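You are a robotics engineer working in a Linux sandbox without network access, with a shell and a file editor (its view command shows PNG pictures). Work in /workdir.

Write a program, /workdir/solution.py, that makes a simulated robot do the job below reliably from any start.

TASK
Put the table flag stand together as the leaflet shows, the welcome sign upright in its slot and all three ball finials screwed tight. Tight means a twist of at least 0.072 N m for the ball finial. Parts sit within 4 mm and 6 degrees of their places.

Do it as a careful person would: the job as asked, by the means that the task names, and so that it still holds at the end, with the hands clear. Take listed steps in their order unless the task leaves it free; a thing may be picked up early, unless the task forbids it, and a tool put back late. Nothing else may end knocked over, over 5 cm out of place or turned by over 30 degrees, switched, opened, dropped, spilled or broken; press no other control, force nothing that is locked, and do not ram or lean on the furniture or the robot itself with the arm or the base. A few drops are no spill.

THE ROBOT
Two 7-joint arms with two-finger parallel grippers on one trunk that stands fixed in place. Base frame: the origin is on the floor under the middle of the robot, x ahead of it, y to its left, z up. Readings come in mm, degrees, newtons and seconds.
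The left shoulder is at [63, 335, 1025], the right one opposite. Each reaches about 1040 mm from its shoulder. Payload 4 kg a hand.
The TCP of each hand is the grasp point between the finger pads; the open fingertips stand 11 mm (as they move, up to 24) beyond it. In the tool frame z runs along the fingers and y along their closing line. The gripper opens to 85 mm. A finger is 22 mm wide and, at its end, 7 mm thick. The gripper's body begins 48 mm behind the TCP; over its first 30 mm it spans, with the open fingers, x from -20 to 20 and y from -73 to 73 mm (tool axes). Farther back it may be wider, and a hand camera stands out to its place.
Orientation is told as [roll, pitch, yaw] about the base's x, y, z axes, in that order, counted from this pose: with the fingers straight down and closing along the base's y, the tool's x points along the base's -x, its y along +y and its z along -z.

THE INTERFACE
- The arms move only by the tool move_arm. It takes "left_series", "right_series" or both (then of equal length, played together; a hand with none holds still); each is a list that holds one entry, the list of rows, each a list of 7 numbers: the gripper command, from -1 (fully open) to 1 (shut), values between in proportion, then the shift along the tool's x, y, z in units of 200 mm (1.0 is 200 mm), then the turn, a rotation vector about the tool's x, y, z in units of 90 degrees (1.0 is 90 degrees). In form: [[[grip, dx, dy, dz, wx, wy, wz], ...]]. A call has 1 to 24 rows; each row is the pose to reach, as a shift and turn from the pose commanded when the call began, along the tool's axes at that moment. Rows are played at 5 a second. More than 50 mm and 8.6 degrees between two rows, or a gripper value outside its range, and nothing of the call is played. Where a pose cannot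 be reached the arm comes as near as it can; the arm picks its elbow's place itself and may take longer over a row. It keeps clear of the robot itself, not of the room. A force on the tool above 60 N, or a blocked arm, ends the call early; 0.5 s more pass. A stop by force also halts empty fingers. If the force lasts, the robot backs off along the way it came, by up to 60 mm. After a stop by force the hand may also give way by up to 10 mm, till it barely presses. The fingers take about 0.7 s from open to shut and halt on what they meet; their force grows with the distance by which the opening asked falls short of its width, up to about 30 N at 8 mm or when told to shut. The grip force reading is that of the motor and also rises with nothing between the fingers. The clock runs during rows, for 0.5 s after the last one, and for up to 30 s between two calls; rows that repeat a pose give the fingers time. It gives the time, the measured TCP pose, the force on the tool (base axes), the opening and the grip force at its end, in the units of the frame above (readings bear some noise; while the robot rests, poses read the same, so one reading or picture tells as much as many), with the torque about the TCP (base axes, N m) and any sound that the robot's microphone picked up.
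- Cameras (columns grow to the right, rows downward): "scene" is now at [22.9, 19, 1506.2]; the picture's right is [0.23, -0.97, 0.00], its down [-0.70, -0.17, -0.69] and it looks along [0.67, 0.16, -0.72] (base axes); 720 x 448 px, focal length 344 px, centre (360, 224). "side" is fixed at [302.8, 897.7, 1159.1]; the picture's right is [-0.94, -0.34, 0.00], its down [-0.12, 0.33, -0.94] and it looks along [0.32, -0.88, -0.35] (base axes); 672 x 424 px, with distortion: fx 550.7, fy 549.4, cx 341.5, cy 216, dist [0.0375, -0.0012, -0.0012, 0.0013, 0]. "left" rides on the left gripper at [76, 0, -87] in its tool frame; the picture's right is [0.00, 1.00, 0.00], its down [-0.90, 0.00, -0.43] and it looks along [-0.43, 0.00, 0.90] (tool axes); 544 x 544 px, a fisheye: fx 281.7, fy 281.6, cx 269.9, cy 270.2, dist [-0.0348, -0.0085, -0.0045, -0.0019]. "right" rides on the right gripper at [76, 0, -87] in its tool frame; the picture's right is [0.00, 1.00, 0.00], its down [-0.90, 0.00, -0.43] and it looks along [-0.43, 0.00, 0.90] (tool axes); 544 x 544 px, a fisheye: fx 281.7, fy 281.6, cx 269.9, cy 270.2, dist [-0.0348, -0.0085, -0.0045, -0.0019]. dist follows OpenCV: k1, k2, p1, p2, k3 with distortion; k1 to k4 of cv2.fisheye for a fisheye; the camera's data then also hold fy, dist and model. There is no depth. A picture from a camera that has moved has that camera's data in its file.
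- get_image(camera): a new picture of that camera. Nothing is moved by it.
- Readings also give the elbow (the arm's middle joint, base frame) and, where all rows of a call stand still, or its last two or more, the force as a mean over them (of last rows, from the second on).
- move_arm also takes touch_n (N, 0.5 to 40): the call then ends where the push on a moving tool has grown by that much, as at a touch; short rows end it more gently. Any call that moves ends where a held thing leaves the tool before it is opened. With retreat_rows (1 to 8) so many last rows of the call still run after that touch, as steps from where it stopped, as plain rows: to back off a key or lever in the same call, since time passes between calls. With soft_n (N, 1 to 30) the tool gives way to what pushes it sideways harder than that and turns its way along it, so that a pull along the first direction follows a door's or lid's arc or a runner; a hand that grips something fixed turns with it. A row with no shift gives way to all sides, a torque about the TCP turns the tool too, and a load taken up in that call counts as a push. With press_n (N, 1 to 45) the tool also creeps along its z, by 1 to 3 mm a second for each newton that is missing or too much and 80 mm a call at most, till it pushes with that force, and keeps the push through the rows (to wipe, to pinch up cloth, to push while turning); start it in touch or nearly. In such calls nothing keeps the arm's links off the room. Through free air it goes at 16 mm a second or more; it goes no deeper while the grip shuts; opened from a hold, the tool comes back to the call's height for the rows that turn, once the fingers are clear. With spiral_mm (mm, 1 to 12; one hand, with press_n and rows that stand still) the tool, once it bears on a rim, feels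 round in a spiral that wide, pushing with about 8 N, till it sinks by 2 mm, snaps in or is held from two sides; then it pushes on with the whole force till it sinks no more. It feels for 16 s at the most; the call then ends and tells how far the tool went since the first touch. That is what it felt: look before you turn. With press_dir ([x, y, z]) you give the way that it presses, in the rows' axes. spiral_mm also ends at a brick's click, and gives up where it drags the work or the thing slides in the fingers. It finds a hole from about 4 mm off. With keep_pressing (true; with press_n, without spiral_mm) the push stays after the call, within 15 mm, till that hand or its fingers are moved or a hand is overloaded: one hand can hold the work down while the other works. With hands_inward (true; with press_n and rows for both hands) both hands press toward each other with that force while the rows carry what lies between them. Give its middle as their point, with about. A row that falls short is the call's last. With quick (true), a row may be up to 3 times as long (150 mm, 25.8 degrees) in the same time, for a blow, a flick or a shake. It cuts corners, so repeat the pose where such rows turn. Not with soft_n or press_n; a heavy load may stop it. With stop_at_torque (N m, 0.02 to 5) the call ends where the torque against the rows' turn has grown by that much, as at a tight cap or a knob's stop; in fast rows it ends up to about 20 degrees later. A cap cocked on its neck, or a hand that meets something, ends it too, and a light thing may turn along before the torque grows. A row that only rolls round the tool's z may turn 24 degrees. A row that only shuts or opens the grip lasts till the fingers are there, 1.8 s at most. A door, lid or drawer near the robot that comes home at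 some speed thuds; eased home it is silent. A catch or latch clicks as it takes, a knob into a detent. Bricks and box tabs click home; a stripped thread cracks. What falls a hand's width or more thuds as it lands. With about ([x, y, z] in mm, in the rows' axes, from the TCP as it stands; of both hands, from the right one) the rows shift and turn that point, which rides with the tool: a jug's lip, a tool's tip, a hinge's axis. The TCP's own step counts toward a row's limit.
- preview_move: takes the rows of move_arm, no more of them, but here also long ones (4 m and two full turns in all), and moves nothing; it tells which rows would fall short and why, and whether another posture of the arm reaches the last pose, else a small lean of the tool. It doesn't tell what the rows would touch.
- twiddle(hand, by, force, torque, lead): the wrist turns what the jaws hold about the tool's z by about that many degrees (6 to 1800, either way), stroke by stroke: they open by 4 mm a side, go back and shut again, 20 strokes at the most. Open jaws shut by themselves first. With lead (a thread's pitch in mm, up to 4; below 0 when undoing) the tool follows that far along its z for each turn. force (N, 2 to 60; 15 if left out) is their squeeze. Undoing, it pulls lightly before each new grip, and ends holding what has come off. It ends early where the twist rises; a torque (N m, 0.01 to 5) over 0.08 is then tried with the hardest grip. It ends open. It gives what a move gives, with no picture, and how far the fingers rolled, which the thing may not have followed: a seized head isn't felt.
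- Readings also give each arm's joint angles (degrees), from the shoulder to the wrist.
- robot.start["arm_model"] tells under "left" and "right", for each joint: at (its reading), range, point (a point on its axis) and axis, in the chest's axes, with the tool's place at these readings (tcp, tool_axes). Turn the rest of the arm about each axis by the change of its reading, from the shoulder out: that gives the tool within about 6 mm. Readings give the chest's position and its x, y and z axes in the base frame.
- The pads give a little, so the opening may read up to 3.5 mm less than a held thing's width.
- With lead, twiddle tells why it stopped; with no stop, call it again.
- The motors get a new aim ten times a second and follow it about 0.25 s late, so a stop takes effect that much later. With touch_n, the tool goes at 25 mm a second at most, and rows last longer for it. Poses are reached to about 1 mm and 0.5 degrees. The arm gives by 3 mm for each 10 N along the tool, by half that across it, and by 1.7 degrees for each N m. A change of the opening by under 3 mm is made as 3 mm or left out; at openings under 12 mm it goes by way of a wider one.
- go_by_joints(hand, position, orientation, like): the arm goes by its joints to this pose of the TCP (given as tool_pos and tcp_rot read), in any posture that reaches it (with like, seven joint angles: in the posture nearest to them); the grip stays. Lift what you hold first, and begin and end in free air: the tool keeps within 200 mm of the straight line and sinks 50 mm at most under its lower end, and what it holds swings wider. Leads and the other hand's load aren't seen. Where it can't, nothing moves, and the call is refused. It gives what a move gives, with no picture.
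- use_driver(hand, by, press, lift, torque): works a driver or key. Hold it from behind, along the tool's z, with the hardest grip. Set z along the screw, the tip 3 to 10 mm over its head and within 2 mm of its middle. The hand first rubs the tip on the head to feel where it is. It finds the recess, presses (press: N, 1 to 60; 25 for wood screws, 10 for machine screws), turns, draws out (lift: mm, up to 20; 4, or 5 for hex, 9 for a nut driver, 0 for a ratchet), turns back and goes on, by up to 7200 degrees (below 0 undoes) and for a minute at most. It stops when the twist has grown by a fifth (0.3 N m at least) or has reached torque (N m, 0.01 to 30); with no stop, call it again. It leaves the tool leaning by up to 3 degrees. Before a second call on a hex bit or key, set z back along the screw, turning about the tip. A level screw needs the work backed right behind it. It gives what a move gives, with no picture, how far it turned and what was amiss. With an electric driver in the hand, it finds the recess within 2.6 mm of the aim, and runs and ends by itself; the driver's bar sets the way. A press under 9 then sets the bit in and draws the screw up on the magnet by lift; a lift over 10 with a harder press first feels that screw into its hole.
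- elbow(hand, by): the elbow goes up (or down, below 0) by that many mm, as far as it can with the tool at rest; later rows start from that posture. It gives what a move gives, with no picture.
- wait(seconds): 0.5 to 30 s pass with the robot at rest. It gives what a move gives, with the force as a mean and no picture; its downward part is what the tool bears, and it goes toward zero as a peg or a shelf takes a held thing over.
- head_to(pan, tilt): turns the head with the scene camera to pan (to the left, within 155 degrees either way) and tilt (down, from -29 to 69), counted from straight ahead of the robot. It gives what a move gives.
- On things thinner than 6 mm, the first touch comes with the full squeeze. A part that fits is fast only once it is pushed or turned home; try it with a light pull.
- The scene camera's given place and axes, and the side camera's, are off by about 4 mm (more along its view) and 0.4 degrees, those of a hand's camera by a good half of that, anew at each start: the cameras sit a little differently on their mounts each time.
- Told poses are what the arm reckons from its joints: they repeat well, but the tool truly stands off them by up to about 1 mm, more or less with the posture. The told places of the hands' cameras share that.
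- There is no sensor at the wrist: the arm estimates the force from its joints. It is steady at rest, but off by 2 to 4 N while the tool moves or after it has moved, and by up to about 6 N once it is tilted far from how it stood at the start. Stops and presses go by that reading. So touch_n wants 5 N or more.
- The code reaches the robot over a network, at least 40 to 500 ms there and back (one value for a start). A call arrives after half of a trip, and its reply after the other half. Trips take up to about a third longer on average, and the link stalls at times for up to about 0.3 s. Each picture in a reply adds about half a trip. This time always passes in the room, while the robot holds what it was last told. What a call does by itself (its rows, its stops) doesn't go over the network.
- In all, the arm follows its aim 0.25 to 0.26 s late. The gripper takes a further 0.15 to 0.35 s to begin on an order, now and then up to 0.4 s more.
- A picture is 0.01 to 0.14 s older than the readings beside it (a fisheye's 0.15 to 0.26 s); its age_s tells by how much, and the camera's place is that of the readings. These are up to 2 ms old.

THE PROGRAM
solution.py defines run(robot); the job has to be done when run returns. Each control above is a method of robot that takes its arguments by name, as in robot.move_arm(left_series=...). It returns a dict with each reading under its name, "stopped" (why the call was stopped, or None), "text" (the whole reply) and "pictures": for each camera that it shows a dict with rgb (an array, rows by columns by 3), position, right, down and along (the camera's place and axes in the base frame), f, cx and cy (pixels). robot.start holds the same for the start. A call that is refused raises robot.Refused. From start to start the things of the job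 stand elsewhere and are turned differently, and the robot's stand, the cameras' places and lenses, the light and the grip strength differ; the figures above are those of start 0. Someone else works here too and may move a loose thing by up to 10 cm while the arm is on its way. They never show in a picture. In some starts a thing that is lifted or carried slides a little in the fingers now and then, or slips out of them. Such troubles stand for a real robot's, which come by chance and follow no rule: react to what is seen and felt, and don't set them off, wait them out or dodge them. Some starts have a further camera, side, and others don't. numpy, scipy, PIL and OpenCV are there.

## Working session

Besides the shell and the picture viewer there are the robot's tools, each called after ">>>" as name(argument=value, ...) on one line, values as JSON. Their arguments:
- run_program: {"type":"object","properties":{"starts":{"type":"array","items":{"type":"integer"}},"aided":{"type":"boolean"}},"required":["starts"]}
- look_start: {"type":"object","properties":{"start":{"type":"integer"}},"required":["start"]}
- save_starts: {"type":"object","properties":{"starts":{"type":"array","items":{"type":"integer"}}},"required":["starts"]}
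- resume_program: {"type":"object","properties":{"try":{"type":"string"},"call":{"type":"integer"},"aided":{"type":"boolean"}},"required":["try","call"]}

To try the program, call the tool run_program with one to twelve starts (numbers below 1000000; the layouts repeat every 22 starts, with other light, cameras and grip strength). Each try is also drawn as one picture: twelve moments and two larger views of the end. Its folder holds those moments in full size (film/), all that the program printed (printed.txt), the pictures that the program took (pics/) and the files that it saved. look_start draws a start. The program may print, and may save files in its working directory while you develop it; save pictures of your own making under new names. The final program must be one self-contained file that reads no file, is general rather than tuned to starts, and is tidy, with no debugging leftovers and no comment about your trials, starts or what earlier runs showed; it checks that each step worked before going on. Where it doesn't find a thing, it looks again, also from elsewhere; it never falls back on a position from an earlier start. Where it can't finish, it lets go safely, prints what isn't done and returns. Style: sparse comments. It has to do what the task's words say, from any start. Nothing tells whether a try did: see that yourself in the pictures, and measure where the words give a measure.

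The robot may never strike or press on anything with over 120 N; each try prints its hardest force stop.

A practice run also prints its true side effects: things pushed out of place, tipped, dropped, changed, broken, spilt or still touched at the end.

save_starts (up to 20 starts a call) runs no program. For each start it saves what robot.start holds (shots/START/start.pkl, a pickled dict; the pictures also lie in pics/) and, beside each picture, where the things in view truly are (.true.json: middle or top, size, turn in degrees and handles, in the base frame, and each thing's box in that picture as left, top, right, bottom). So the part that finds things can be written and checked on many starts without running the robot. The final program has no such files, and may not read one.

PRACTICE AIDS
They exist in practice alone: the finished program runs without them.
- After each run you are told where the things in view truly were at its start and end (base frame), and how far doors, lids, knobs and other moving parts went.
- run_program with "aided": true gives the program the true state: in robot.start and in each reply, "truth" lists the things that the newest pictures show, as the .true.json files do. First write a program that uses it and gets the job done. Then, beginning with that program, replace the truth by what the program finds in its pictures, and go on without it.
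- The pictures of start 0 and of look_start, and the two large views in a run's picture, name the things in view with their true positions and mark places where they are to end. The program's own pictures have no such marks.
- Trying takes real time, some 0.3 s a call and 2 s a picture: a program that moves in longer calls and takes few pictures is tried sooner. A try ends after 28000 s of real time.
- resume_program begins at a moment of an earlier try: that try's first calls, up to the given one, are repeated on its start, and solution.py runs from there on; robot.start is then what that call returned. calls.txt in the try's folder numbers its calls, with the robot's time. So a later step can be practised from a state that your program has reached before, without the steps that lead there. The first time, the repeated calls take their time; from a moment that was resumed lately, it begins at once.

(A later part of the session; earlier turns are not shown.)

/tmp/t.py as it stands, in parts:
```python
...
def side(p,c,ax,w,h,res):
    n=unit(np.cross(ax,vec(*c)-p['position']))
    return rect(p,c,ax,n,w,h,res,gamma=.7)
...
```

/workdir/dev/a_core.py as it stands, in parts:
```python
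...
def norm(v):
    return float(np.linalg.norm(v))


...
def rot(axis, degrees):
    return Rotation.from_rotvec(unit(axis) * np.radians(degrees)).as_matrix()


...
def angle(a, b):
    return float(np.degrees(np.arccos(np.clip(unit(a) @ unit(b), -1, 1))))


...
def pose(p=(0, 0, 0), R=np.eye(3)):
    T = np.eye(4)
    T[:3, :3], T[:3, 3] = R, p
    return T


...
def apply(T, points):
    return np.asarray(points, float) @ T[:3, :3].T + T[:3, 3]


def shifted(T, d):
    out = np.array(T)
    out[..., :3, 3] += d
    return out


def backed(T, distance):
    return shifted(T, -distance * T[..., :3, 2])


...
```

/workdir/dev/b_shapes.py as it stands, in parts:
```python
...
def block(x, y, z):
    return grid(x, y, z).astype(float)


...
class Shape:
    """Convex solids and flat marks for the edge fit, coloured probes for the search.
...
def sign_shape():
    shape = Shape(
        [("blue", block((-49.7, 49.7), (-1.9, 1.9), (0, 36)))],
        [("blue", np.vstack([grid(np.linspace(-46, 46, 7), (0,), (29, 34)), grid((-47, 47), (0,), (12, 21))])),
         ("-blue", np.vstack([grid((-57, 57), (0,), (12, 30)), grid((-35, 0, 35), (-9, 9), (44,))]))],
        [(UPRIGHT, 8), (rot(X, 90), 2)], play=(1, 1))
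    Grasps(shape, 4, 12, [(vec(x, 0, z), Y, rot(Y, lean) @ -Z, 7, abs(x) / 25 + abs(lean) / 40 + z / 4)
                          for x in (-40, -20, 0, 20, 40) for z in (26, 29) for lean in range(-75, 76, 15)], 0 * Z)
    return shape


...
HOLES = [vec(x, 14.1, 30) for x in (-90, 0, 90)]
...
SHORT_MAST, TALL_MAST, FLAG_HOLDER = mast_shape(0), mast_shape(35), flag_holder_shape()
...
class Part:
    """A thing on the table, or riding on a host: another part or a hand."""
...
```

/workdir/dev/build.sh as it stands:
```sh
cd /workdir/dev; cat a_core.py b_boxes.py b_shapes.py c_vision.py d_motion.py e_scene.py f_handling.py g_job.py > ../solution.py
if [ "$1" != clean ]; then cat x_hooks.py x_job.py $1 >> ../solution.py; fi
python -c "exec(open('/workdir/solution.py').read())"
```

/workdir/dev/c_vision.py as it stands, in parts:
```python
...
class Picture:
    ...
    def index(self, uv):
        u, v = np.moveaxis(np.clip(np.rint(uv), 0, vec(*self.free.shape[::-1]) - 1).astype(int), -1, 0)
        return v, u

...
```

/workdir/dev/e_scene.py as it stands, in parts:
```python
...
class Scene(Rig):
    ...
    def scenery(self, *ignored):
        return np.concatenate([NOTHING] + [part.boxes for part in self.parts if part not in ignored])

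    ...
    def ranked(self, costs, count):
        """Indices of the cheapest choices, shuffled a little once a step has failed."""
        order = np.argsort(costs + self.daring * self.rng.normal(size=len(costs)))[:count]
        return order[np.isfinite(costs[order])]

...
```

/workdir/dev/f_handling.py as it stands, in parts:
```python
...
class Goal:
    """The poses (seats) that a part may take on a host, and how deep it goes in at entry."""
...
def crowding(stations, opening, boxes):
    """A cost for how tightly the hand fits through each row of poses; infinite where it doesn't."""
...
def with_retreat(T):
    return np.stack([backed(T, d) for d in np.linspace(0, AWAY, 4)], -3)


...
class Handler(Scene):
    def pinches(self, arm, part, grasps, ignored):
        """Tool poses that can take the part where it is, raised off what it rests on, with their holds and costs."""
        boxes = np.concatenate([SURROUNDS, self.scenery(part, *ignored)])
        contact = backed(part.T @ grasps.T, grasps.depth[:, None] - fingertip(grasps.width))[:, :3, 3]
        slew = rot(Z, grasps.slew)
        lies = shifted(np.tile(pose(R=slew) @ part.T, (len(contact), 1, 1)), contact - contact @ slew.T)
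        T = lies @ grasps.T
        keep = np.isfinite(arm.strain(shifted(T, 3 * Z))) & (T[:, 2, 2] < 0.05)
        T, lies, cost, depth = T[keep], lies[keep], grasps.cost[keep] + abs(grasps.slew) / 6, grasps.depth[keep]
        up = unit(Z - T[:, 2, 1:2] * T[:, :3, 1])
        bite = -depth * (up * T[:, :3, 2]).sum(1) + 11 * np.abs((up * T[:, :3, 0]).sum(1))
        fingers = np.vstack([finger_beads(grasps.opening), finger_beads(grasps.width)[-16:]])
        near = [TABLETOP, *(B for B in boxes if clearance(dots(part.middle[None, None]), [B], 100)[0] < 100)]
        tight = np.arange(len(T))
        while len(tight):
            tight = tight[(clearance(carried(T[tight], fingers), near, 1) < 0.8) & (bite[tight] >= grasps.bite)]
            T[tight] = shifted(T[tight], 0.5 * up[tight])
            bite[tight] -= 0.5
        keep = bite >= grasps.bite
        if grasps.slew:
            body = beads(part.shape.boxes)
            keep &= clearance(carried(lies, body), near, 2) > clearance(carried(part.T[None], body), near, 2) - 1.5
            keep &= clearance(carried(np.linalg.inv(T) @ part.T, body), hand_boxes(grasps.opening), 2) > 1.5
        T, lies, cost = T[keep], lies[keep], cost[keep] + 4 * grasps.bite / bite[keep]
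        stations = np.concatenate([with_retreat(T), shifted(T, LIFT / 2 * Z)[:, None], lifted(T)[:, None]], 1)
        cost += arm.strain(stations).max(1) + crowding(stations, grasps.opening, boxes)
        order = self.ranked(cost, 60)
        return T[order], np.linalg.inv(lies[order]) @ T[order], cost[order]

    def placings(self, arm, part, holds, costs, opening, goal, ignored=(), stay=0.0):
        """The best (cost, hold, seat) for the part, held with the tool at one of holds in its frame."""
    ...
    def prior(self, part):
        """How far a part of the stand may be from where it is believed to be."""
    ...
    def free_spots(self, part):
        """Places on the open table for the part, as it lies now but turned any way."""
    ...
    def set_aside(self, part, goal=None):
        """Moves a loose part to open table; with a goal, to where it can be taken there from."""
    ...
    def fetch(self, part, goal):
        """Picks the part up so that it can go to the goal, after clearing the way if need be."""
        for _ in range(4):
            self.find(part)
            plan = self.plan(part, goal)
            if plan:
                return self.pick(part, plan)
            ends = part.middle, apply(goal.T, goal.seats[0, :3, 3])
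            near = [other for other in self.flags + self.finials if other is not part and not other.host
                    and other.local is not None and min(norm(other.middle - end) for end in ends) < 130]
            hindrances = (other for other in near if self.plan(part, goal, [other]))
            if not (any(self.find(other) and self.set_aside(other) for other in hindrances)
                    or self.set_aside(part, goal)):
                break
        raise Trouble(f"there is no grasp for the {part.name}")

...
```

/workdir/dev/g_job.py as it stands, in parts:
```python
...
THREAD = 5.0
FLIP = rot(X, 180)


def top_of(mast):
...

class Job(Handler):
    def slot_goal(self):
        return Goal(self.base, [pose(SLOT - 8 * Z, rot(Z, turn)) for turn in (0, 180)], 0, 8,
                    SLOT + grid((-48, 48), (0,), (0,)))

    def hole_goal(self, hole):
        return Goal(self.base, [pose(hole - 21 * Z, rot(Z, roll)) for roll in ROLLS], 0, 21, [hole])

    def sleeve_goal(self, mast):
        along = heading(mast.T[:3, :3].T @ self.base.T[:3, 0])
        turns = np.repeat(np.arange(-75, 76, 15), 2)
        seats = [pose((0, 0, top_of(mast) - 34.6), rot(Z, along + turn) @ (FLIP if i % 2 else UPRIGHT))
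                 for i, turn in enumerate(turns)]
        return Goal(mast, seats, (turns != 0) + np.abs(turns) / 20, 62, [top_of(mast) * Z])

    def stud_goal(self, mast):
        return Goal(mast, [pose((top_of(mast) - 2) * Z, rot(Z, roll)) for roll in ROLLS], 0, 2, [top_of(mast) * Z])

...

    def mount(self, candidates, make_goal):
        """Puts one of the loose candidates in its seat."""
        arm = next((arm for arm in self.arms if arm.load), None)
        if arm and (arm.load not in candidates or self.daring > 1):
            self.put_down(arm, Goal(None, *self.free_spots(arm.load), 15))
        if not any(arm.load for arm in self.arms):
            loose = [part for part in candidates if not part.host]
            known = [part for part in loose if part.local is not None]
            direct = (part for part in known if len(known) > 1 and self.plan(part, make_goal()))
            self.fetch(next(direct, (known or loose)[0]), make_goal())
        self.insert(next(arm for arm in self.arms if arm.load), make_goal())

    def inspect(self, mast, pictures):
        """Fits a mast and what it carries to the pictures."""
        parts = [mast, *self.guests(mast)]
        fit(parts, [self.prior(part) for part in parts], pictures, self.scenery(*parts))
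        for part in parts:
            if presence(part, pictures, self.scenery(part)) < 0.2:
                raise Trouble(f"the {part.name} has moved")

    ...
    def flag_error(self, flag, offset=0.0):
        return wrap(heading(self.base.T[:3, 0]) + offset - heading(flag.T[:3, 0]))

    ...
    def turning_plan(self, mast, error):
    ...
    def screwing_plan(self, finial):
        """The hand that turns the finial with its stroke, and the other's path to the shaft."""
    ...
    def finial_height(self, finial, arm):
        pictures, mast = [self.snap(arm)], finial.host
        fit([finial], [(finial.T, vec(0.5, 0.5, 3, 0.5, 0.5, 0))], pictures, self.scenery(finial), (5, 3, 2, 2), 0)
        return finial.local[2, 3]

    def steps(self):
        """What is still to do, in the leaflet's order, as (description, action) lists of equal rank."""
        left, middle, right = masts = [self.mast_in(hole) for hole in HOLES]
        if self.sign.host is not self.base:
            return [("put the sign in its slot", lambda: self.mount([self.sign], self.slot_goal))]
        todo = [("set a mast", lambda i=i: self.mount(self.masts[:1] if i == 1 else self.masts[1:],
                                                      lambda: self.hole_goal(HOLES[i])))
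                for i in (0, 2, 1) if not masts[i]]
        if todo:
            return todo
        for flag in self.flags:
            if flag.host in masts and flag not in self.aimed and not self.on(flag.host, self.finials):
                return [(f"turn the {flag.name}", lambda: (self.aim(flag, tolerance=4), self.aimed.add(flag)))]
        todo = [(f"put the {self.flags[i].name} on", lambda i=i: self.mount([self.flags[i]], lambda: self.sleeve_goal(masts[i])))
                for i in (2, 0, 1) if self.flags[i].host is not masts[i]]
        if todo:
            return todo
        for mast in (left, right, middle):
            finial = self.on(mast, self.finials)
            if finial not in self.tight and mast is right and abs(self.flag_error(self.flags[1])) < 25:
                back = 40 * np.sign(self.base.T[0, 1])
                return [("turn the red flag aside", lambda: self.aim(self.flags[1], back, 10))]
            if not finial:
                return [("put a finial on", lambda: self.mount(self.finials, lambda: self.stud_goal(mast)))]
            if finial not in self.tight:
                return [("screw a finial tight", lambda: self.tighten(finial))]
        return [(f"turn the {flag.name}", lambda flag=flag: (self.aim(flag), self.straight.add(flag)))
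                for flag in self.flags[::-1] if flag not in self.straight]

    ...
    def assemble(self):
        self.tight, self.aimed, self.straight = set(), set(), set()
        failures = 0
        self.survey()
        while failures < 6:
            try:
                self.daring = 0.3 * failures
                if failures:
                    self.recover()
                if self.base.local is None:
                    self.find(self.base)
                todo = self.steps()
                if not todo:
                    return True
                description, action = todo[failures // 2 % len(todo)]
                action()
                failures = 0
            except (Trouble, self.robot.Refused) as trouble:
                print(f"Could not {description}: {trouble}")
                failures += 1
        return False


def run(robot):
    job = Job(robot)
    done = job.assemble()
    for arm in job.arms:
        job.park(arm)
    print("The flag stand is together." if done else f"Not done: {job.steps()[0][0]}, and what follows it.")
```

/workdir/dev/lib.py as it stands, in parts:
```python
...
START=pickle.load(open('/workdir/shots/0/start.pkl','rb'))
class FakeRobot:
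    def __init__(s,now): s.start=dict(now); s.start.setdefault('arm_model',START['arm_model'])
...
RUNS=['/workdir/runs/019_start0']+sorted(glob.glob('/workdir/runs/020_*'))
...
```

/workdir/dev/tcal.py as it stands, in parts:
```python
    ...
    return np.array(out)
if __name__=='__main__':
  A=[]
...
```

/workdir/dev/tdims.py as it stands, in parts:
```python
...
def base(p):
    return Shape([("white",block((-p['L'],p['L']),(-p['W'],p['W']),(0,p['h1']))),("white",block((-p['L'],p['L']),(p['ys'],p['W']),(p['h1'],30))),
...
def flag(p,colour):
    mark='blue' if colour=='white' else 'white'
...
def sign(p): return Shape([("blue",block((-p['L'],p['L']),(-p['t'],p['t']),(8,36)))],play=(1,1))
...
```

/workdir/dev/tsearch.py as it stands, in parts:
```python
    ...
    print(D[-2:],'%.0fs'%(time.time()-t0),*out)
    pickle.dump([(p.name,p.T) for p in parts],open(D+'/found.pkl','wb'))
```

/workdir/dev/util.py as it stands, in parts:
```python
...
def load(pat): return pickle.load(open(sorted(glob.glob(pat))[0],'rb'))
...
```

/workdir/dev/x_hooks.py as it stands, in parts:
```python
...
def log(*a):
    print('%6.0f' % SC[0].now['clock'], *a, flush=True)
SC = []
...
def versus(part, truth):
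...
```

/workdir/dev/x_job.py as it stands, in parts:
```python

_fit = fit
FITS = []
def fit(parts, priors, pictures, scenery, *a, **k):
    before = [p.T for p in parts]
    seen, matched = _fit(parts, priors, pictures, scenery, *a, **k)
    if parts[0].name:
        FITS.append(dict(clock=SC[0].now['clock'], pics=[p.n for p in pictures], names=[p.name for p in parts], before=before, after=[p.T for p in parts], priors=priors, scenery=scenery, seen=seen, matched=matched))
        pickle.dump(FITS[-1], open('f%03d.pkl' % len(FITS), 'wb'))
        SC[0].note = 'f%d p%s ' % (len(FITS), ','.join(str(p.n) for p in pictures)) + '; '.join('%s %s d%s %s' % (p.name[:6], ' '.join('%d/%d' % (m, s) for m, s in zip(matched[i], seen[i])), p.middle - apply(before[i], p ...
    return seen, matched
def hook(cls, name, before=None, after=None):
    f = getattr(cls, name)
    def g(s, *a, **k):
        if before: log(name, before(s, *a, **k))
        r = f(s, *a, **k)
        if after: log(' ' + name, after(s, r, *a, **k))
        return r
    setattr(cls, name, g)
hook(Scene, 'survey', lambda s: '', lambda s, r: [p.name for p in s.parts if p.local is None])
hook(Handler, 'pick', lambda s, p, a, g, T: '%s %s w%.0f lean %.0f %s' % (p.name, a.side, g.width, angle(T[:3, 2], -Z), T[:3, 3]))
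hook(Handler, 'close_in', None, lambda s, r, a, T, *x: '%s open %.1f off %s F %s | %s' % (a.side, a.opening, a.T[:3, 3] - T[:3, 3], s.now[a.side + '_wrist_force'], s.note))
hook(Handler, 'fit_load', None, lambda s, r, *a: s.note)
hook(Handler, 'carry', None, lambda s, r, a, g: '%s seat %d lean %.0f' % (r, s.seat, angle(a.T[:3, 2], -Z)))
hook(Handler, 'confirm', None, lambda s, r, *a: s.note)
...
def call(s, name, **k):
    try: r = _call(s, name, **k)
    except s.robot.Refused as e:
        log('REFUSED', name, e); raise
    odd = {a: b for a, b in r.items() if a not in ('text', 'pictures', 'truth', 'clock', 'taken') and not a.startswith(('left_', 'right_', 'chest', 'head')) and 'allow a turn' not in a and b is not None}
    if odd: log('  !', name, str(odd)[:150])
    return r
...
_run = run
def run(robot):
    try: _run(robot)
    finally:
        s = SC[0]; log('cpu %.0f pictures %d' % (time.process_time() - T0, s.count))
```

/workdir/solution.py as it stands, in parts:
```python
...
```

View /tmp/m.png

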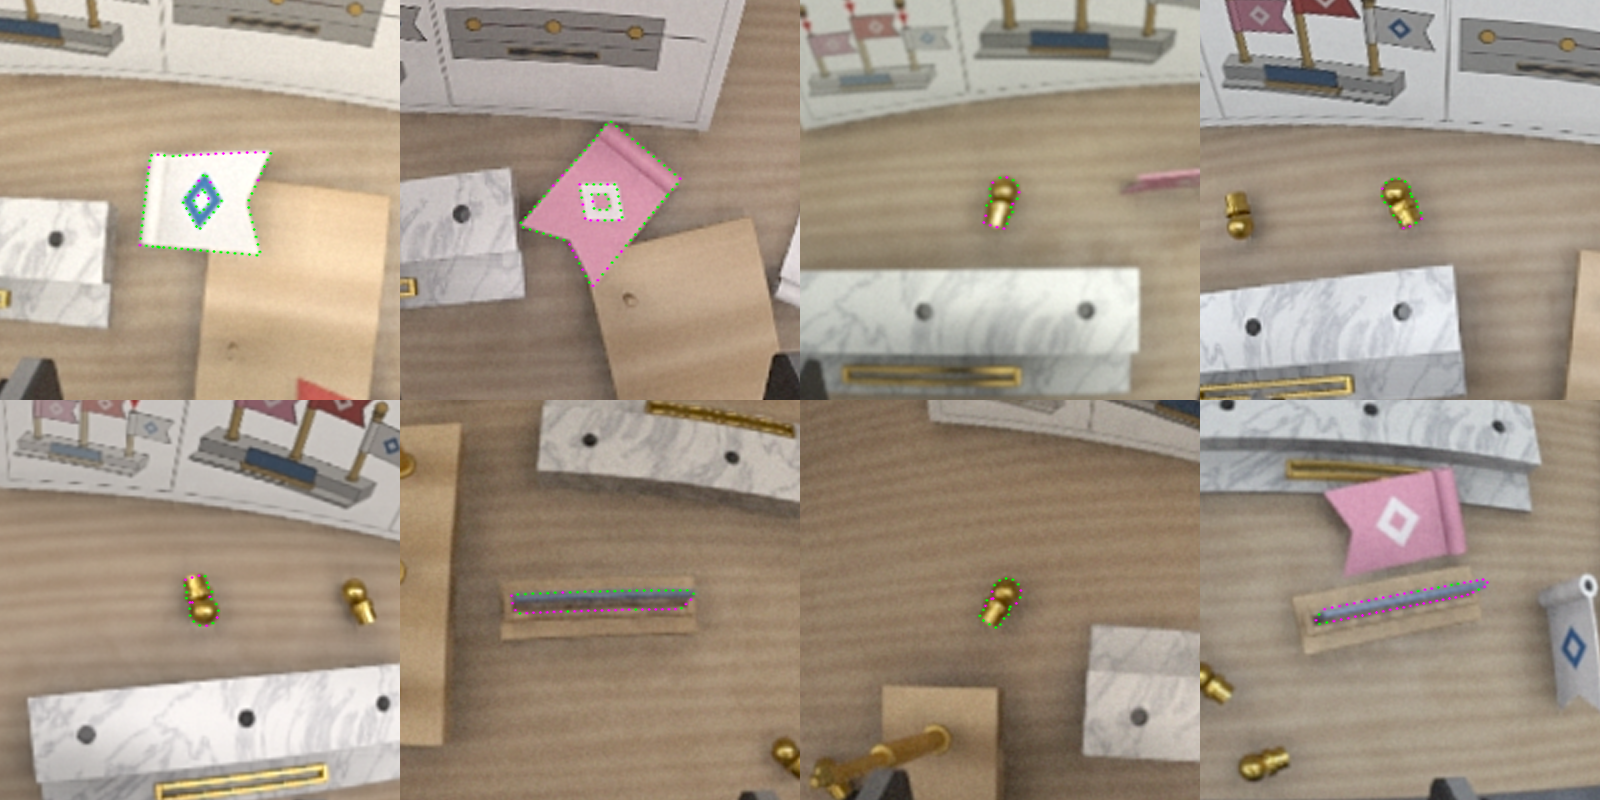

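```bash
cd /workdir/dev && python - <<'E'
s=open('f_handling.py').read()
s=s.replace("        order = self.ranked(cost, 60)\n        return T[order], np.linalg","        order = self.ranked(cost, 200)\n        return T[order], np.linalg")
s=s.replace('''                    or self.set_aside(part, goal)):''','''                    or part in self.flags + self.finials and self.set_aside(part, goal)):''')
open('f_handling.py','w').write(s)
s=open('g_job.py').read()
s=s.replace('''class Job(Handler):
''','''class Job(Handler):
    def __init__(self, robot):
        super().__init__(robot)
        self.gathered, self.tight, self.aimed, self.straight = set(), set(), set(), set()

''')
s=s.replace('''    def mount(self, candidates, make_goal):
        """Puts one of the loose candidates in its seat."""
        arm = next((arm for arm in self.arms if arm.load), None)
        if arm and (arm.load not in candidates or self.daring > 1):
            self.put_down(arm, Goal(None, *self.free_spots(arm.load), 15))
''','''    def empty_hands(self, keep=()):
        for arm in self.arms:
            if arm.load and arm.load not in keep:
                self.put_down(arm, Goal(None, *self.free_spots(arm.load), 15))

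    def gather(self, part):
        """Brings a flag or finial forward if the masts and flags would shut it in."""
        self.empty_hands()
        self.parts.append(Part("", FLAG_ROOM, self.base.T))
        plan = self.plan(part, Goal(None, *self.free_spots(part), 15))
        self.parts.pop()
        if not plan:
            i = self.flags.index(part) if part in self.flags else 1
            mast = Part("", TALL_MAST if i == 1 else SHORT_MAST, self.base.T @ pose(HOLES[i] - 21 * Z))
            self.find(part)
            if not self.set_aside(part, self.sleeve_goal(mast) if part in self.flags else self.stud_goal(mast)):
                self.set_aside(part)
        self.gathered.add(part)

    def mount(self, candidates, make_goal):
        """Puts one of the loose candidates in its seat."""
        self.empty_hands(candidates if self.daring < 1 else ())
''')
s=s.replace('''        if self.sign.host is not self.base:
            return [("put the sign''','''        for part in self.flags + self.finials:
            if part not in self.gathered and part.local is not None and not any(masts) and self.daring < 1:
                return [(f"bring the {part.name} forward", lambda: self.gather(part))]
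        if self.sign.host is not self.base:
            return [("put the sign''')
s=s.replace('''        self.tight, self.aimed, self.straight = set(), set(), set()
        failures = 0
''','''        failures, description = 0, "look the table over"
''')
s=s.replace('''FLIP = rot(X, 180)
''','''FLIP = rot(X, 180)
FLAG_ROOM = Shape([("brass", block((-110, 110), (-6, 34), (30, 205))), ("white", block((110, 180), (-6, 34), (70, 150)))])
''')
s=s.replace("        fit(parts, [self.prior(part) for part in parts], pictures, self.scenery(*parts))","        track(parts, [self.prior(part) for part in parts], pictures, self.scenery(*parts), self.rng)")
s=s.replace("(5, 3, 2, 2), 0)","(5, 3, 2, 2))")
open('g_job.py','w').write(s)
s=open('x_job.py').read()
a=s.index("_fit = fit"); b=s.index("def hook(")
s=s[:a]+'''FITS = []
def logged(f):
    def g(parts, priors, pictures, scenery, *a, **k):
        before = [p.T for p in parts]; DEPTH.append(1)
        seen, matched = f(parts, priors, pictures, scenery, *a, **k); DEPTH.pop()
        if parts[0].name and not DEPTH:
            FITS.append(dict(clock=SC[0].now['clock'], pics=[p.n for p in pictures], names=[p.name for p in parts], before=before, after=[p.T for p in parts], priors=priors, scenery=scenery, seen=seen, matched=matched))
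            pickle.dump(FITS[-1], open('f%03d.pkl' % len(FITS), 'wb'))
            SC[0].note = 'f%d p%s ' % (len(FITS), ','.join(str(p.n) for p in pictures)) + '; '.join('%s %s d%s %s' % (p.name[:6], ' '.join('%d/%d' % (m, s) for m, s in zip(matched[i], seen[i])), p.middle - apply(before[i], p.shape.middle), versus(p, pictures[-1].truth + pictures[0].truth)) for i, p in enumerate(parts))
        return seen, matched
    return g
DEPTH = []
fit, track = logged(fit), logged(track)
'''+s[b:]
s=s.replace("lambda s, p, a, g, T: '%s %s w%.0f lean %.0f %s' % (p.name, a.side, g.width, angle(T[:3, 2], -Z), T[:3, 3])","lambda s, p, n: '%s %s w%.0f slew %.0f lean %.0f %s' % (p.name, n.arm.side, n.grasps.width, n.grasps.slew, angle(n.T[:3, 2], -Z), n.T[:3, 3])")
s=s.replace("lambda s, r, a, g: '%s seat %d lean %.0f' % (r, s.seat, angle(a.T[:3, 2], -Z))","lambda s, r, a, *g: '%s lean %.0f' % (r[1], angle(a.T[:3, 2], -Z))")
s=s.replace("    if odd: log('  !', name, str(odd)[:150])","    if odd: log('  !', name, str(r.get('stopped') or odd)[:90].replace('the force on the tool changed by as much as was asked','touch').split('; the')[0], [v for a, v in odd.items() if 'went' in a] or '')")
s=s.replace('''def run(robot):
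    try: _run(robot)
''','''_print = print
def print(*a, **k):
    _print(*a, **k, file=LOG); LOG.flush()
    if not a[0][:6].strip().isdigit(): _print('%.0f' % SC[0].now['clock'], *a)
LOG = open('log.txt', 'w')
def run(robot):
    try: _run(robot)
''')
s=s.replace("log('cpu %.0f pictures %d'","print('cpu %.0f pictures %d'")
open('x_job.py','w').write(s)
E
sed -i 's|^python -c .*|cd /tmp; python -c "exec(open(\\"/workdir/solution.py\\").read())"|' build.sh; cat build.sh
cat > tplan.py <<'E'
from lib import *
def desc(plan,part=None):
    _,arm,g,T,_,seat=plan
    return '%s%.0f/%.0f%s'%(arm.side[0],g.width,angle(T[:3,2],-Z),'s%d'%g.slew if g.slew else '')
class Dry(Job):
    def find(s,p): return True
    def pick(s,p,plan): s.out.append(p.name[:2]+':'+desc(plan)); plan.arm.load=p; s.last=plan
    def put_down(s,arm,goal): arm.load.T=goal.seats[0]; arm.load=None; s.out[-1]+='>aside'
    def insert(s,arm,goal):
        p=arm.load; p.host=goal.host; p.local=goal.seats[s.last.seat]; arm.load=None
        if p in s.flags: s.out[-1]+='@%d'%(15*(s.last.seat//2)-75)
    def aim(s,flag,offset=0,tolerance=2):
        for _ in range(6):
            e=s.flag_error(flag,offset)
            if abs(e)<tolerance: return
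            a,path,turn=s.turning_plan(flag.host,e); s.out.append('t%.0f'%turn); flag.host.T=flag.host.T@pose(R=rot(Z,turn))
    def tighten(s,f):
        a,sh,path=s.screwing_plan(f); s.out.append('[%s%.0f/%.0f]'%(a.side[0],sh[1],sh[2])); s.tight.add(f)
    def survey(s): pass
    def recover(s): pass
def load_job(D):
    j=Dry(FakeRobot(START)); j.cameras={1:1}; j.out=[]
    for n,T in pickle.load(open(D+'/found.pkl','rb')):
        p=[p for p in j.parts if p.name==n.replace('flag stand ','') and p.local is None][0]; p.T=T
    return j
if __name__=='__main__':
  for D in RUNS[int(sys.argv[1]):int(sys.argv[2])]:
    if D.endswith('28'): continue
    j=load_job(D); t0=time.time(); ok=j.assemble()
    print(D[-2:],ok,'%.0fs'%(time.time()-t0),' '.join(j.out),flush=True)
E
(python tplan.py 0 7 > /tmp/a.txt 2>&1 & python tplan.py 7 13 > /tmp/b.txt 2>&1; wait; cat /tmp/a.txt /tmp/b.txt)
```

```text
cd /workdir/dev; cat a_core.py b_boxes.py b_shapes.py c_vision.py d_motion.py e_scene.py f_handling.py g_job.py > ../solution.py
if [ "$1" != clean ]; then cat x_hooks.py x_job.py $1 >> ../solution.py; fi
cd /tmp; python -c "exec(open(\"/workdir/solution.py\").read())"
t0 True 12s wh:l55/33s15>aside we:l4/1 sh:l12/45 sh:r12/45 ta:l12/45 wh:l55/33@0 pi:l2/30@30 t-30 re:l14/32@0 ba:l18/23 [l18/120] t40 ba:l18/34 [l32/120] ba:l18/28 [l25/120] t-40
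26 True 11s wh:r14/18>aside we:l4/16 sh:r12/45 sh:r12/45 ta:l12/45 wh:r55/4@0 pi:l2/30@15 t-15 re:r2/45@0 ba:l18/25 [l25/120] t40 ba:l18/12 [r40/120] ba:l18/25 [l32/120] t-40
30 True 9s we:l4/15 sh:r12/45 sh:l12/45 ta:l12/45 wh:r2/30@0 pi:r2/46@-60 t60 re:r2/34@0 ba:l18/27 [l32/120] t40 ba:l18/15 [r32/120] ba:r18/44 [l40/120] t-40
31 True 11s pi:l14/27>aside we:l4/1 sh:r12/45 sh:r12/44 ta:l12/45 wh:r2/60@0 pi:l55/23@0 re:r2/59@0 ba:l18/28 [l18/150] t40 ba:l18/10 [l32/120] ba:l18/10 [l25/120] t-40
33 True 9s we:l4/16 sh:l12/44 sh:l12/45 ta:l12/45 wh:r55/5@0 pi:l2/30@0 re:r2/45@-30 t30 ba:l18/29 [l18/120] t40 ba:l18/13 [r40/120] ba:l18/9 [l32/120] t-40
34 True 10s we:r4/15 sh:l12/45 sh:r12/45 ta:l12/45 wh:r2/30@-15 t15 pi:r2/15@0 re:r14/15@0 ba:l18/26 [r18/150] t-40 ba:l18/32s15 [l18/150] ba:l18/29 [r25/120] t40
37 True 12s pi:r55/21s15>aside we:l4/15 sh:l12/45 sh:l12/45 ta:l12/45 wh:r55/5@0 pi:r55/9@0 re:l55/25@0 ba:r18/29 [l18/150] t40 ba:l18/28 [l32/120] ba:l18/16 [l32/120] t-40
38 True 10s ba:l18/23>aside we:l4/18 sh:r12/45 sh:l12/46 ta:l12/45 wh:r55/6@0 pi:r2/45s-15@75 t-75 re:r2/44@0 ba:l18/30 [l18/150] t40 ba:l18/7 [r25/120] ba:r18/14 [l32/120] t-40
39 True 10s ba:r18/32>aside ba:l18/19>aside we:l4/1 sh:r12/45 sh:l12/45 ta:l12/45 wh:r2/30@75 t-75 pi:l2/30@0 re:r55/5@0 ba:r18/27 [l18/150] t40 ba:r18/28 [l32/120] ba:l18/19 [l25/120] t-40
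40 True 11s wh:l14/32>aside we:l4/1 sh:l12/45 sh:r12/45 ta:l12/45 wh:r55/6@0 pi:r14/74@60 t-60 re:r2/40@-15 t15 ba:l18/12 [l18/120] t40 ba:r18/34 [l32/120] ba:l18/7 [l25/120] t-40
41 True 9s ba:l18/9>aside we:l4/15 sh:l12/45 sh:l12/45 ta:l12/45 wh:l2/15@0 pi:l2/14@0 re:l55/33@0 ba:r18/24 [l18/120] t-40 ba:l18/31 [l18/150] ba:l18/17 [l18/150] t40
Traceback (most recent call last):
  File "/workdir/dev/g_job.py", line 269, in assemble
    action()
    ~~~~~~^^
  File "/workdir/dev/g_job.py", line 216, in <lambda>
    return [("put the sign in its slot", lambda: self.mount([self.sign], self.slot_goal))]
                                                 ~~~~~~~~~~^^^^^^^^^^^^^^^^^^^^^^^^^^^^^
  File "/workdir/dev/g_job.py", line 70, in mount
    self.fetch(next(direct, (known or loose)[0]), make_goal())
    ~~~~~~~~~~^^^^^^^^^^^^^^^^^^^^^^^^^^^^^^^^^^^^^^^^^^^^^^^^
  File "/workdir/dev/f_handling.py", line 308, in fetch
    raise Trouble(f"there is no grasp for the {part.name}")
lib.Trouble: there is no grasp for the welcome sign

During handling of the above exception, another exception occurred:

Traceback (most recent call last):
  File "/workdir/dev/tplan.py", line 29, in <module>
    j=load_job(D); t0=time.time(); ok=j.assemble()
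                                      ~~~~~~~~~~^^
  File "/workdir/dev/g_job.py", line 271, in assemble
    except (Trouble, self.robot.Refused) as trouble:
                     ^^^^^^^^^^^^^^^^^^
AttributeError: 'FakeRobot' object has no attribute 'Refused'
```

```bash
cd /workdir/dev && sed -i 's/^class FakeRobot:/class FakeRobot:\n    class Refused(Exception): pass/' lib.py && cat > /tmp/y.py <<'E'
import sys; sys.path.insert(0,'/workdir/dev')
from tplan import *
j=load_job([d for d in RUNS if d.endswith('43')][0]); g=j.slot_goal(); p=j.sign; gr=p.shape.grasps[0]
print([(q.name,q.middle) for q in j.parts if q.local is not None])
for a in j.arms:
    T=(g.T@g.seats)[0]@gr.T
    d=np.linalg.norm(backed(T,a.chain.hand)[:,:3,3]-a.chain.shoulder,axis=1); o=np.argsort(d)[:40:2]
    st=np.concatenate([with_retreat(T),shifted(T,24*Z)[:,None]],1)
    print(a.side,a.chain.upper+a.chain.fore,d[o],[round(angle(t[:3,2],-Z)) for t in T[o]],crowding(st[o],12,np.concatenate([SURROUNDS,j.scenery(p)])))
    T,h,c=j.pinches(a,p,gr,()); print(len(T),j.placings(a,p,h,c,12,g)[:3])
E
python /tmp/y.py
```

```text
[('leaflet', array([947.62,  93.68, 873.01])), ('base', array([732.82,  85.61, 756.32])), ('welcome sign', array([622.83, 170.65, 766.04])), ('tall mast', array([710.81, 290.8 , 833.04])), ('short mast', array([571.12, 294.7 , 812.97])), ('short mast', array([641.09, 292.98, 813.62])), ('pink flag', array([ 744.4 , -204.28,  768.28])), ('red flag', array([ 602.47, -170.46,  753.64])), ('white flag', array([ 630.42, -153.44,  760.86])), ('ball finial', array([682.26, 372.32, 748.24])), ('ball finial', array([530.78,  47.27, 748.74])), ('ball finial', array([793.27, 257.41, 748.19])), ('sign holder', array([623., 169., 748.])), ('mast holder', array([641., 292., 754.])), ('flag holder',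 array([ 655.04, -112.2 ,  760.13]))]
left 735.0277593256008 [710.89 710.9  710.97 710.98 711.3  711.44 711.47 711.52 711.55 711.65 712.29 712.43 712.59 712.68 713.63 713.77 714.28 714.36 715.52 715.66] [45, 45, 45, 45, 30, 30, 45, 30, 45, 30, 30, 30, 45, 45, 30, 30, 45, 45, 30, 30] [inf inf inf inf inf inf inf inf inf inf inf inf inf inf inf inf inf inf inf inf]
89 []
right 735.0703235715032 [687.46 687.84 691.62 692.   694.45 694.53 696.15 696.34 696.71 696.87 699.33 700.04 700.06 700.14 701.6  701.97 703.07 703.78 706.2  706.28] [60, 60, 60, 60, 45, 45, 75, 60, 60, 75, 75, 75, 45, 45, 60, 60, 75, 75, 45, 45] [inf inf inf inf inf inf inf inf inf inf inf inf inf inf inf inf inf inf inf inf]
78 []
```

```bash
cd /workdir/dev && sed -i 's/for z in (26, 29) for lean/for z in (26, 30, 34) for lean/' b_shapes.py && python tplan.py 12 13 && sh build.sh
```

```text
43 True 13s ba:l18/19s-15>aside we:l4/29 sh:r12/45 sh:r12/46 ta:l12/45 wh:r55/9@0 pi:r2/30@0 re:r55/9@0 ba:l18/12 [r25/120] t-40 ba:l18/30 [l18/150] ba:l18/26 [l18/120] t40
```

>>> run_program(starts=[7,0,9,21,12,17], aided=true)

```text
start 7: the program crashed; ended at 1493 s after 825 calls; force stops 0; side effects: none; picture: runs/027_start7/film.png
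truly, at the start (base frame, mm): flag stand base middle [712.0, 164.0, 755.0], turned -95.0 degrees; short mast middle [672.0, 410.0, 816.0], turned 0.0 degrees; pink flag middle [803.0, 28.0, 767.0], turned -73.0 degrees; tall mast middle [812.0, 411.0, 833.0], turned 0.0 degrees; red flag middle [642.0, -217.0, 767.0], turned -60.0 degrees; short mast middle [742.0, 411.0, 816.0], turned 0.0 degrees; white flag middle [561.0, 7.0, 767.0], turned -6.0 degrees; welcome sign middle [592.0, 196.0, 766.0], turned -87.0 degrees; ball finial middle [625.0, 312.0, 749.0], turned 105.0 degrees; ball finial middle [536.0, 170.0, 749.0], turned -175.0 degrees; ball finial middle [551.0, 306.0, 749.0], turned -10.0 degrees; sign holder middle [592.0, 196.0, 748.0], turned -87.0 degrees; mast holder middle [742.0, 411.0, 754.0], turned -90.0 degrees; flag holder middle [735.0, -127.0, 761.0], turned -92.0 degrees
truly, at the end (base frame, mm): flag stand base middle [714.0, 164.0, 755.0], turned -94.0 degrees; short mast middle [633.0, 20.0, 749.0], turned 90.0 degrees; pink flag middle [599.0, 55.0, 745.0], turned 90.0 degrees; tall mast middle [728.0, 163.0, 835.0], turned -36.0 degrees; red flag middle [725.0, 127.0, 886.0], turned -94.0 degrees; short mast middle [722.0, 73.0, 818.0], turned -90.0 degrees; white flag middle [719.0, 38.0, 851.0], turned -95.0 degrees; welcome sign middle [689.0, 166.0, 766.0], turned -94.0 degrees; ball finial middle [552.0, 19.0, 749.0], turned -90.0 degrees; ball finial middle [536.0, 170.0, 749.0], turned -175.0 degrees; ball finial middle [551.0, 306.0, 749.0], turned -10.0 degrees; sign holder middle [593.0, 196.0, 748.0], turned -87.0 degrees; flag holder middle [735.0, -127.0, 761.0], turned -92.0 degrees; mast holder middle [742.0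, 411.0, 754.0], turned -90.0 degrees
1368 Could not put a finial on: the ball finial doesn't go in
1493 cpu 156 pictures 184
Traceback (most recent call last):
  File "solution.py", line 1893, in run
    try: _run(robot)
         ~~~~^^^^^^^
  File "solution.py", line 1795, in run
    done = job.assemble()
  File "solution.py", line 1785, in assemble
    action()
    ~~~~~~^^
  File "solution.py", line 1733, in <lambda>
    todo = [("set a mast", lambda i=i: self.mount(self.masts[:1] if i == 1 else self.masts[1:],
                                       ~~~~~~~~~~^^^^^^^^^^^^^^^^^^^^^^^^^^^^^^^^^^^^^^^^^^^^^^
  File "solution.py", line 1586, in mount
    self.fetch(next(direct, (known or loose)[0]), make_goal())
                            ~~~~~~~~~~~~~~~~^^^
IndexError: list index out of range

start 0: the program ran to its end; ended at 3170 s after 1623 calls; force stops 0; side effects: none; picture: runs/027_start0/film.png
truly, at the start (base frame, mm): flag stand base middle [752.0, 181.0, 755.0], turned -94.0 degrees; short mast middle [585.0, 360.0, 816.0], turned 0.0 degrees; pink flag middle [557.0, 260.0, 767.0], turned 175.0 degrees; tall mast middle [725.0, 360.0, 833.0], turned 0.0 degrees; red flag middle [637.0, -78.0, 755.0], turned 66.0 degrees; short mast middle [655.0, 360.0, 816.0], turned 0.0 degrees; white flag middle [782.0, 5.0, 767.0], turned -96.0 degrees; welcome sign middle [628.0, 130.0, 766.0], turned -122.0 degrees; ball finial middle [532.0, 214.0, 749.0], turned -94.0 degrees; ball finial middle [636.0, 435.0, 749.0], turned -5.0 degrees; ball finial middle [544.0, 155.0, 749.0], turned -127.0 degrees; mast holder middle [655.0, 360.0, 754.0], turned -90.0 degrees; flag holder middle [694.0, -45.0, 761.0], turned -96.0 degrees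; sign holder middle [628.0, 130.0, 748.0], turned -122.0 degrees
truly, at the end (base frame, mm): flag stand base middle [752.0, 183.0, 755.0], turned -94.0 degrees; short mast middle [772.0, 271.0, 818.0], turned -59.0 degrees; pink flag middle [749.0, 244.0, 851.0], turned -131.0 degrees; tall mast middle [766.0, 182.0, 835.0], turned -46.0 degrees; red flag middle [763.0, 147.0, 886.0], turned -95.0 degrees; short mast middle [761.0, 92.0, 818.0], turned -76.0 degrees; white flag middle [758.0, 56.0, 851.0], turned -95.0 degrees; welcome sign middle [727.0, 184.0, 766.0], turned -94.0 degrees; ball finial middle [772.0, 271.0, 898.0], turned 82.0 degrees; ball finial middle [636.0, 435.0, 749.0], turned -5.0 degrees; ball finial middle [544.0, 155.0, 749.0], turned -127.0 degrees; mast holder middle [655.0, 359.0, 754.0], turned -90.0 degrees
138 Could not bring the white flag forward: the white flag can't be placed as it is held
1381 Could not screw a finial tight: the left arm fell short
1387 Could not screw a finial tight: the left arm fell short
1824 Could not put the pink flag on: the pink flag isn't to be found
2266 Could not put the pink flag on: the pink flag isn't to be found
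2716 Could not put the pink flag on: the pink flag isn't to be found
3161 Could not put the pink flag on: the pink flag isn't to be found
3170 Not done: put the pink flag on, and what follows it.
3170 cpu 162 pictures 393

start 9: the program crashed; ended at 2288 s after 1064 calls; force stops 0; side effects: none; picture: runs/027_start9/film.png
truly, at the start (base frame, mm): flag stand base middle [726.0, 119.0, 755.0], turned -90.0 degrees; short mast middle [546.0, 301.0, 816.0], turned -2.0 degrees; pink flag middle [669.0, 102.0, 755.0], turned 104.0 degrees; tall mast middle [686.0, 297.0, 833.0], turned -2.0 degrees; red flag middle [642.0, -165.0, 781.0], turned -90.0 degrees; short mast middle [616.0, 299.0, 816.0], turned -2.0 degrees; white flag middle [593.0, -15.0, 767.0], turned -173.0 degrees; welcome sign middle [615.0, 107.0, 766.0], turned -78.0 degrees; ball finial middle [569.0, 220.0, 749.0], turned -126.0 degrees; ball finial middle [544.0, 374.0, 749.0], turned 14.0 degrees; ball finial middle [520.0, 187.0, 749.0], turned -72.0 degrees; flag holder middle [698.0, -136.0, 761.0], turned -102.0 degrees; mast holder middle [616.0, 299.0, 754.0], turned -92.0 degrees; sign holder middle [615.0, 107.0, 748.0], turned -78.0 degrees
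truly, at the end (base frame, mm): flag stand base middle [726.0, 119.0, 755.0], turned -90.0 degrees; short mast middle [699.0, -38.0, 774.0], turned 158.0 degrees; pink flag middle [730.0, 175.0, 851.0], turned -108.0 degrees; tall mast middle [741.0, 119.0, 835.0], turned 36.0 degrees; red flag middle [763.0, 92.0, 886.0], turned -50.0 degrees; short mast middle [740.0, 208.0, 818.0], turned -54.0 degrees; white flag middle [652.0, -57.0, 763.0], turned 154.0 degrees; welcome sign middle [701.0, 119.0, 766.0], turned -90.0 degrees; ball finial middle [569.0, 220.0, 749.0], turned -126.0 degrees; ball finial middle [665.0, -111.0, 764.0], turned 8.0 degrees; ball finial middle [740.0, 208.0, 894.0], turned 120.0 degrees; flag holder middle [698.0, -136.0, 761.0], turned -102.0 degrees; sign holder middle [614.0, 107.0, 748.0], turned -78.0 degrees; leaflet middle [969.0, 113.0, 873.0], turned -89.0 degrees; mast holder middle [616.0, 300.0, 754.0], turned -91.0 degrees
 action()
    ~~~~~~^^
  File "solution.py", line 1733, in <lambda>
    todo = [("set a mast", lambda i=i: self.mount(self.masts[:1] if i == 1 else self.masts[1:],
                                       ~~~~~~~~~~^^^^^^^^^^^^^^^^^^^^^^^^^^^^^^^^^^^^^^^^^^^^^^
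                                                  lambda: self.hole_goal(HOLES[i])))
                                                  ^^^^^^^^^^^^^^^^^^^^^^^^^^^^^^^^^
  File "solution.py", line 1586, in mount
    self.fetch(next(direct, (known or loose)[0]), make_goal())
    ~~~~~~~~~~^^^^^^^^^^^^^^^^^^^^^^^^^^^^^^^^^^^^^^^^^^^^^^^^
  File "solution.py", line 1494, in fetch
    self.find(part)
    ~~~~~~~~~^^^^^^
  File "solution.py", line 1515, in find
    self.survey()
    ~~~~~~~~~~~^^
  File "solution.py", line 1854, in g
    r = f(s, *a, **k)
  File "solution.py", line 1177, in survey
    pictures, doubtful = self.overview(), []
                         ~~~~~~~~~~~~~^^
  File "solution.py", line 1156, in overview
    self.park(arm.other)
    ~~~~~~~~~^^^^^^^^^^^
  File "solution.py", line 1067, in park
    if not any(max(gap(arm.T, T)) < 10 for T in rests) and not any(self.reach(arm, [T]) for T in rests):
                                                               ~~~^^^^^^^^^^^^^^^^^^^^^^^^^^^^^^^^^^^^^
  File "solution.py", line 1067, in <genexpr>
    if not any(max(gap(arm.T, T)) < 10 for T in rests) and not any(self.reach(arm, [T]) for T in rests):
                                                                   ~~~~~~~~~~^^^^^^^^^^
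  File "solution.py", line 1061, in reach
    boxes = self.obstacles(arm)
  File "solution.py", line 1052, in obstacles
    return np.concatenate([[TABLETOP], SURROUNDS, unseen, self.scenery(arm.load, *ignored), arm.other.boxes()])
                                                          ~~~~~~~~~~~~^^^^^^^^^^^^^^^^^^^^
  File "solution.py", line 1048, in scenery
    return np.concatenate([NOTHING] + [part.boxes for part in self.parts if part not in ignored])
                                       ^^^^^^^^^^
  File "solution.py", line 481, in boxes
    return NOTHING if self.local is None else placed(self.T, self.shape.boxes)
                                                     ^^^^^^
  File "solution.py", line 469, in T
    return self.host.T @ self.local if self.host else self.local
           ~~~~~~~~~~~~^~~~~~~~~~~~
ValueError: matmul: Input operand 0 does not have enough dimensions (has 0, gufunc core with signature (n?,k),(k,m?)->(n?,m?) requires 1)

start 21: the program ran to its end; ended at 825 s after 416 calls; force stops 0; side effects: none; picture: runs/027_start21/film.png
truly, at the start (base frame, mm): flag stand base middle [733.0, 84.0, 755.0], turned 86.0 degrees; short mast middle [571.0, 294.0, 816.0], turned -1.0 degrees; pink flag middle [745.0, -206.0, 767.0], turned -36.0 degrees; tall mast middle [711.0, 290.0, 833.0], turned -1.0 degrees; red flag middle [602.0, -172.0, 754.0], turned 82.0 degrees; short mast middle [641.0, 292.0, 816.0], turned -1.0 degrees; white flag middle [630.0, -155.0, 760.0], turned 108.0 degrees; welcome sign middle [623.0, 169.0, 766.0], turned -87.0 degrees; ball finial middle [793.0, 257.0, 749.0], turned 148.0 degrees; ball finial middle [681.0, 372.0, 749.0], turned -142.0 degrees; ball finial middle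 [531.0, 46.0, 749.0], turned -132.0 degrees; sign holder middle [623.0, 169.0, 748.0], turned -87.0 degrees; flag holder middle [655.0, -112.0, 761.0], turned -90.0 degrees; mast holder middle [641.0, 292.0, 754.0], turned -91.0 degrees
truly, at the end (base frame, mm): flag stand base middle [800.0, 76.0, 755.0], turned 98.0 degrees; short mast middle [570.0, 294.0, 816.0], turned 0.0 degrees; pink flag middle [745.0, -206.0, 767.0], turned -36.0 degrees; tall mast middle [710.0, 290.0, 833.0], turned 13.0 degrees; red flag middle [602.0, -172.0, 754.0], turned 82.0 degrees; short mast middle [641.0, 292.0, 816.0], turned -2.0 degrees; white flag middle [630.0, -155.0, 760.0], turned 108.0 degrees; welcome sign middle [623.0, 169.0, 766.0], turned -87.0 degrees; ball finial middle [551.0, 440.0, 749.0], turned 129.0 degrees; ball finial middle [681.0, 372.0, 749.0], turned -142.0 degrees; ball finial middle [531.0, 46.0, 749.0], turned -132.0 degrees; mast holder middle [640.0, 292.0, 754.0], turned -92.0 degrees
145 Could not bring the ball finial forward: the ball finial can't be placed as it is held
274 Could not put the sign in its slot: there is no grasp for the welcome sign
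379 Could not put the sign in its slot: there is no grasp for the welcome sign
492 Could not put the sign in its slot: there is no grasp for the welcome sign
605 Could not put the sign in its slot: there is no grasp for the welcome sign
716 Could not put the sign in its slot: there is no grasp for the welcome sign
821 Could not put the sign in its slot: there is no grasp for the welcome sign
825 Not done: put the sign in its slot, and what follows it.
825 cpu 55 pictures 103

start 12: the program ran to its end; ended at 2552 s after 1304 calls; force stops 0; side effects: flags finial2 on the floor; picture: runs/027_start12/film.png
truly, at the start (base frame, mm): flag stand base middle [706.0, -6.0, 755.0], turned 89.0 degrees; short mast middle [634.0, 201.0, 816.0], turned 29.0 degrees; pink flag middle [716.0, -293.0, 767.0], turned 3.0 degrees; tall mast middle [756.0, 269.0, 833.0], turned 29.0 degrees; red flag middle [591.0, -127.0, 744.0], turned 9.0 degrees; short mast middle [695.0, 235.0, 816.0], turned 29.0 degrees; white flag middle [756.0, -215.0, 781.0], turned 0.0 degrees; welcome sign middle [590.0, -32.0, 766.0], turned -102.0 degrees; ball finial middle [817.0, 109.0, 749.0], turned -84.0 degrees; ball finial middle [594.0, 116.0, 749.0], turned 62.0 degrees; ball finial middle [550.0, 240.0, 749.0], turned 43.0 degrees; sign holder middle [590.0, -32.0, 748.0], turned -102.0 degrees; flag holder middle [669.0, -206.0, 761.0], turned -87.0 degrees
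truly, at the end (base frame, mm): flag stand base middle [706.0, -6.0, 755.0], turned 88.0 degrees; short mast middle [754.0, -107.0, 762.0], turned 74.0 degrees; pink flag middle [570.0, 148.0, 752.0], turned 21.0 degrees; tall mast middle [692.0, -5.0, 835.0], turned 32.0 degrees; red flag middle [693.0, 30.0, 886.0], turned 88.0 degrees; short mast middle [694.0, 84.0, 818.0], turned -6.0 degrees; white flag middle [689.0, 120.0, 851.0], turned 98.0 degrees; welcome sign middle [730.0, -6.0, 766.0], turned -92.0 degrees; ball finial middle [817.0, 109.0, 749.0], turned -84.0 degrees; ball finial middle [595.0, 116.0, 749.0], turned -16.0 degrees; ball finial middle [480.0, 279.0, 9.0], turned -26.0 degrees
958 Could not turn the pink flag: the left arm finds no way back
1299 Could not put a finial on: the ball finial doesn't go in
1560 Could not set a mast: the fingers closed to 18 mm
1735 Could not set a mast: the right arm fell short
1947 Could not set a mast: there is no grasp for the short mast
2322 Could not set a mast: there is no grasp for the short mast
2543 Could not set a mast: there is no grasp for the short mast
2552 Not done: set a mast, and what follows it.
2552 cpu 128 pictures 321

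start 17: the program crashed; ended at 3353 s after 1647 calls; force stops 0; side effects: none; picture: runs/027_start17/film.png
truly, at the start (base frame, mm): flag stand base middle [720.0, 113.0, 755.0], turned -85.0 degrees; short mast middle [605.0, 308.0, 816.0], turned 32.0 degrees; pink flag middle [559.0, 111.0, 767.0], turned 34.0 degrees; tall mast middle [724.0, 383.0, 833.0], turned 32.0 degrees; red flag middle [695.0, -224.0, 744.0], turned -118.0 degrees; short mast middle [665.0, 345.0, 816.0], turned 32.0 degrees; white flag middle [754.0, -145.0, 781.0], turned 31.0 degrees; welcome sign middle [635.0, 92.0, 766.0], turned -92.0 degrees; ball finial middle [523.0, 221.0, 749.0], turned 88.0 degrees; ball finial middle [804.0, 136.0, 749.0], turned 15.0 degrees; ball finial middle [810.0, 30.0, 749.0], turned -153.0 degrees; sign holder middle [635.0, 92.0, 748.0], turned -92.0 degrees; mast holder middle [665.0, 345.0, 754.0], turned -58.0 degrees; flag holder middle [675.0, -119.0, 761.0], turned -96.0 degrees
truly, at the end (base frame, mm): flag stand base middle [721.0, 113.0, 755.0], turned -85.0 degrees; short mast middle [743.0, 25.0, 818.0], turned 131.0 degrees; pink flag middle [723.0, 170.0, 851.0], turned -97.0 degrees; tall mast middle [735.0, 115.0, 835.0], turned 34.0 degrees; red flag middle [760.0, 90.0, 886.0], turned -45.0 degrees; short mast middle [727.0, 204.0, 818.0], turned 62.0 degrees; white flag middle [757.0, -7.0, 851.0], turned -67.0 degrees; welcome sign middle [696.0, 111.0, 766.0], turned 95.0 degrees; ball finial middle [743.0, 25.0, 899.0], turned -160.0 degrees; ball finial middle [552.0, 438.0, 749.0], turned -37.0 degrees; ball finial middle [727.0, 204.0, 894.0], turned 50.0 degrees; flag holder middle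 [675.0, -119.0, 761.0], turned -96.0 degrees; sign holder middle [635.0, 92.0, 748.0], turned -92.0 degrees; mast holder middle [665.0, 346.0, 754.0], turned -58.0 degrees
1050 Could not put the white flag on: the white flag can't be placed as it is held
1138 Could not put the white flag on: the white flag can't be placed as it is held
1672 Could not put the white flag on: the white flag isn't to be found
solution.py:1098: UserWarning: Gimbal lock detected. Setting third angle to zero since it is not possible to uniquely determine all angles.
  if arm.travel(arm.postures([T[i]], boxes), boxes):
solution.py:939: UserWarning: Gimbal lock detected. Setting third angle to zero since it is not possible to uniquely determine all angles.
  self.by_joints(a, b)
2564 Could not turn the red flag aside: something is in the fingers' way
2723 Could not turn the red flag aside: stopped in row 4 (right hand): the arm was blocked; the commanded pose is now the measured one
3034 Could not screw a finial tight: something is in the fingers' way
3153 Could not screw a finial tight: there is no way to turn the finial
3277 Could not screw a finial tight: there is no way to turn the finial
3353 cpu 176 pictures 370
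Traceback (most recent call last):
  File "solution.py", line 1893, in run
    try: _run(robot)
         ~~~~^^^^^^^
  File "solution.py", line 1795, in run
    done = job.assemble()
  File "solution.py", line 1785, in assemble
    action()
    ~~~~~~^^
  File "solution.py", line 1733, in <lambda>
    todo = [("set a mast", lambda i=i: self.mount(self.masts[:1] if i == 1 else self.masts[1:],
                                       ~~~~~~~~~~^^^^^^^^^^^^^^^^^^^^^^^^^^^^^^^^^^^^^^^^^^^^^^
  File "solution.py", line 1586, in mount
    self.fetch(next(direct, (known or loose)[0]), make_goal())
                            ~~~~~~~~~~~~~~~~^^^
IndexError: list index out of range
```

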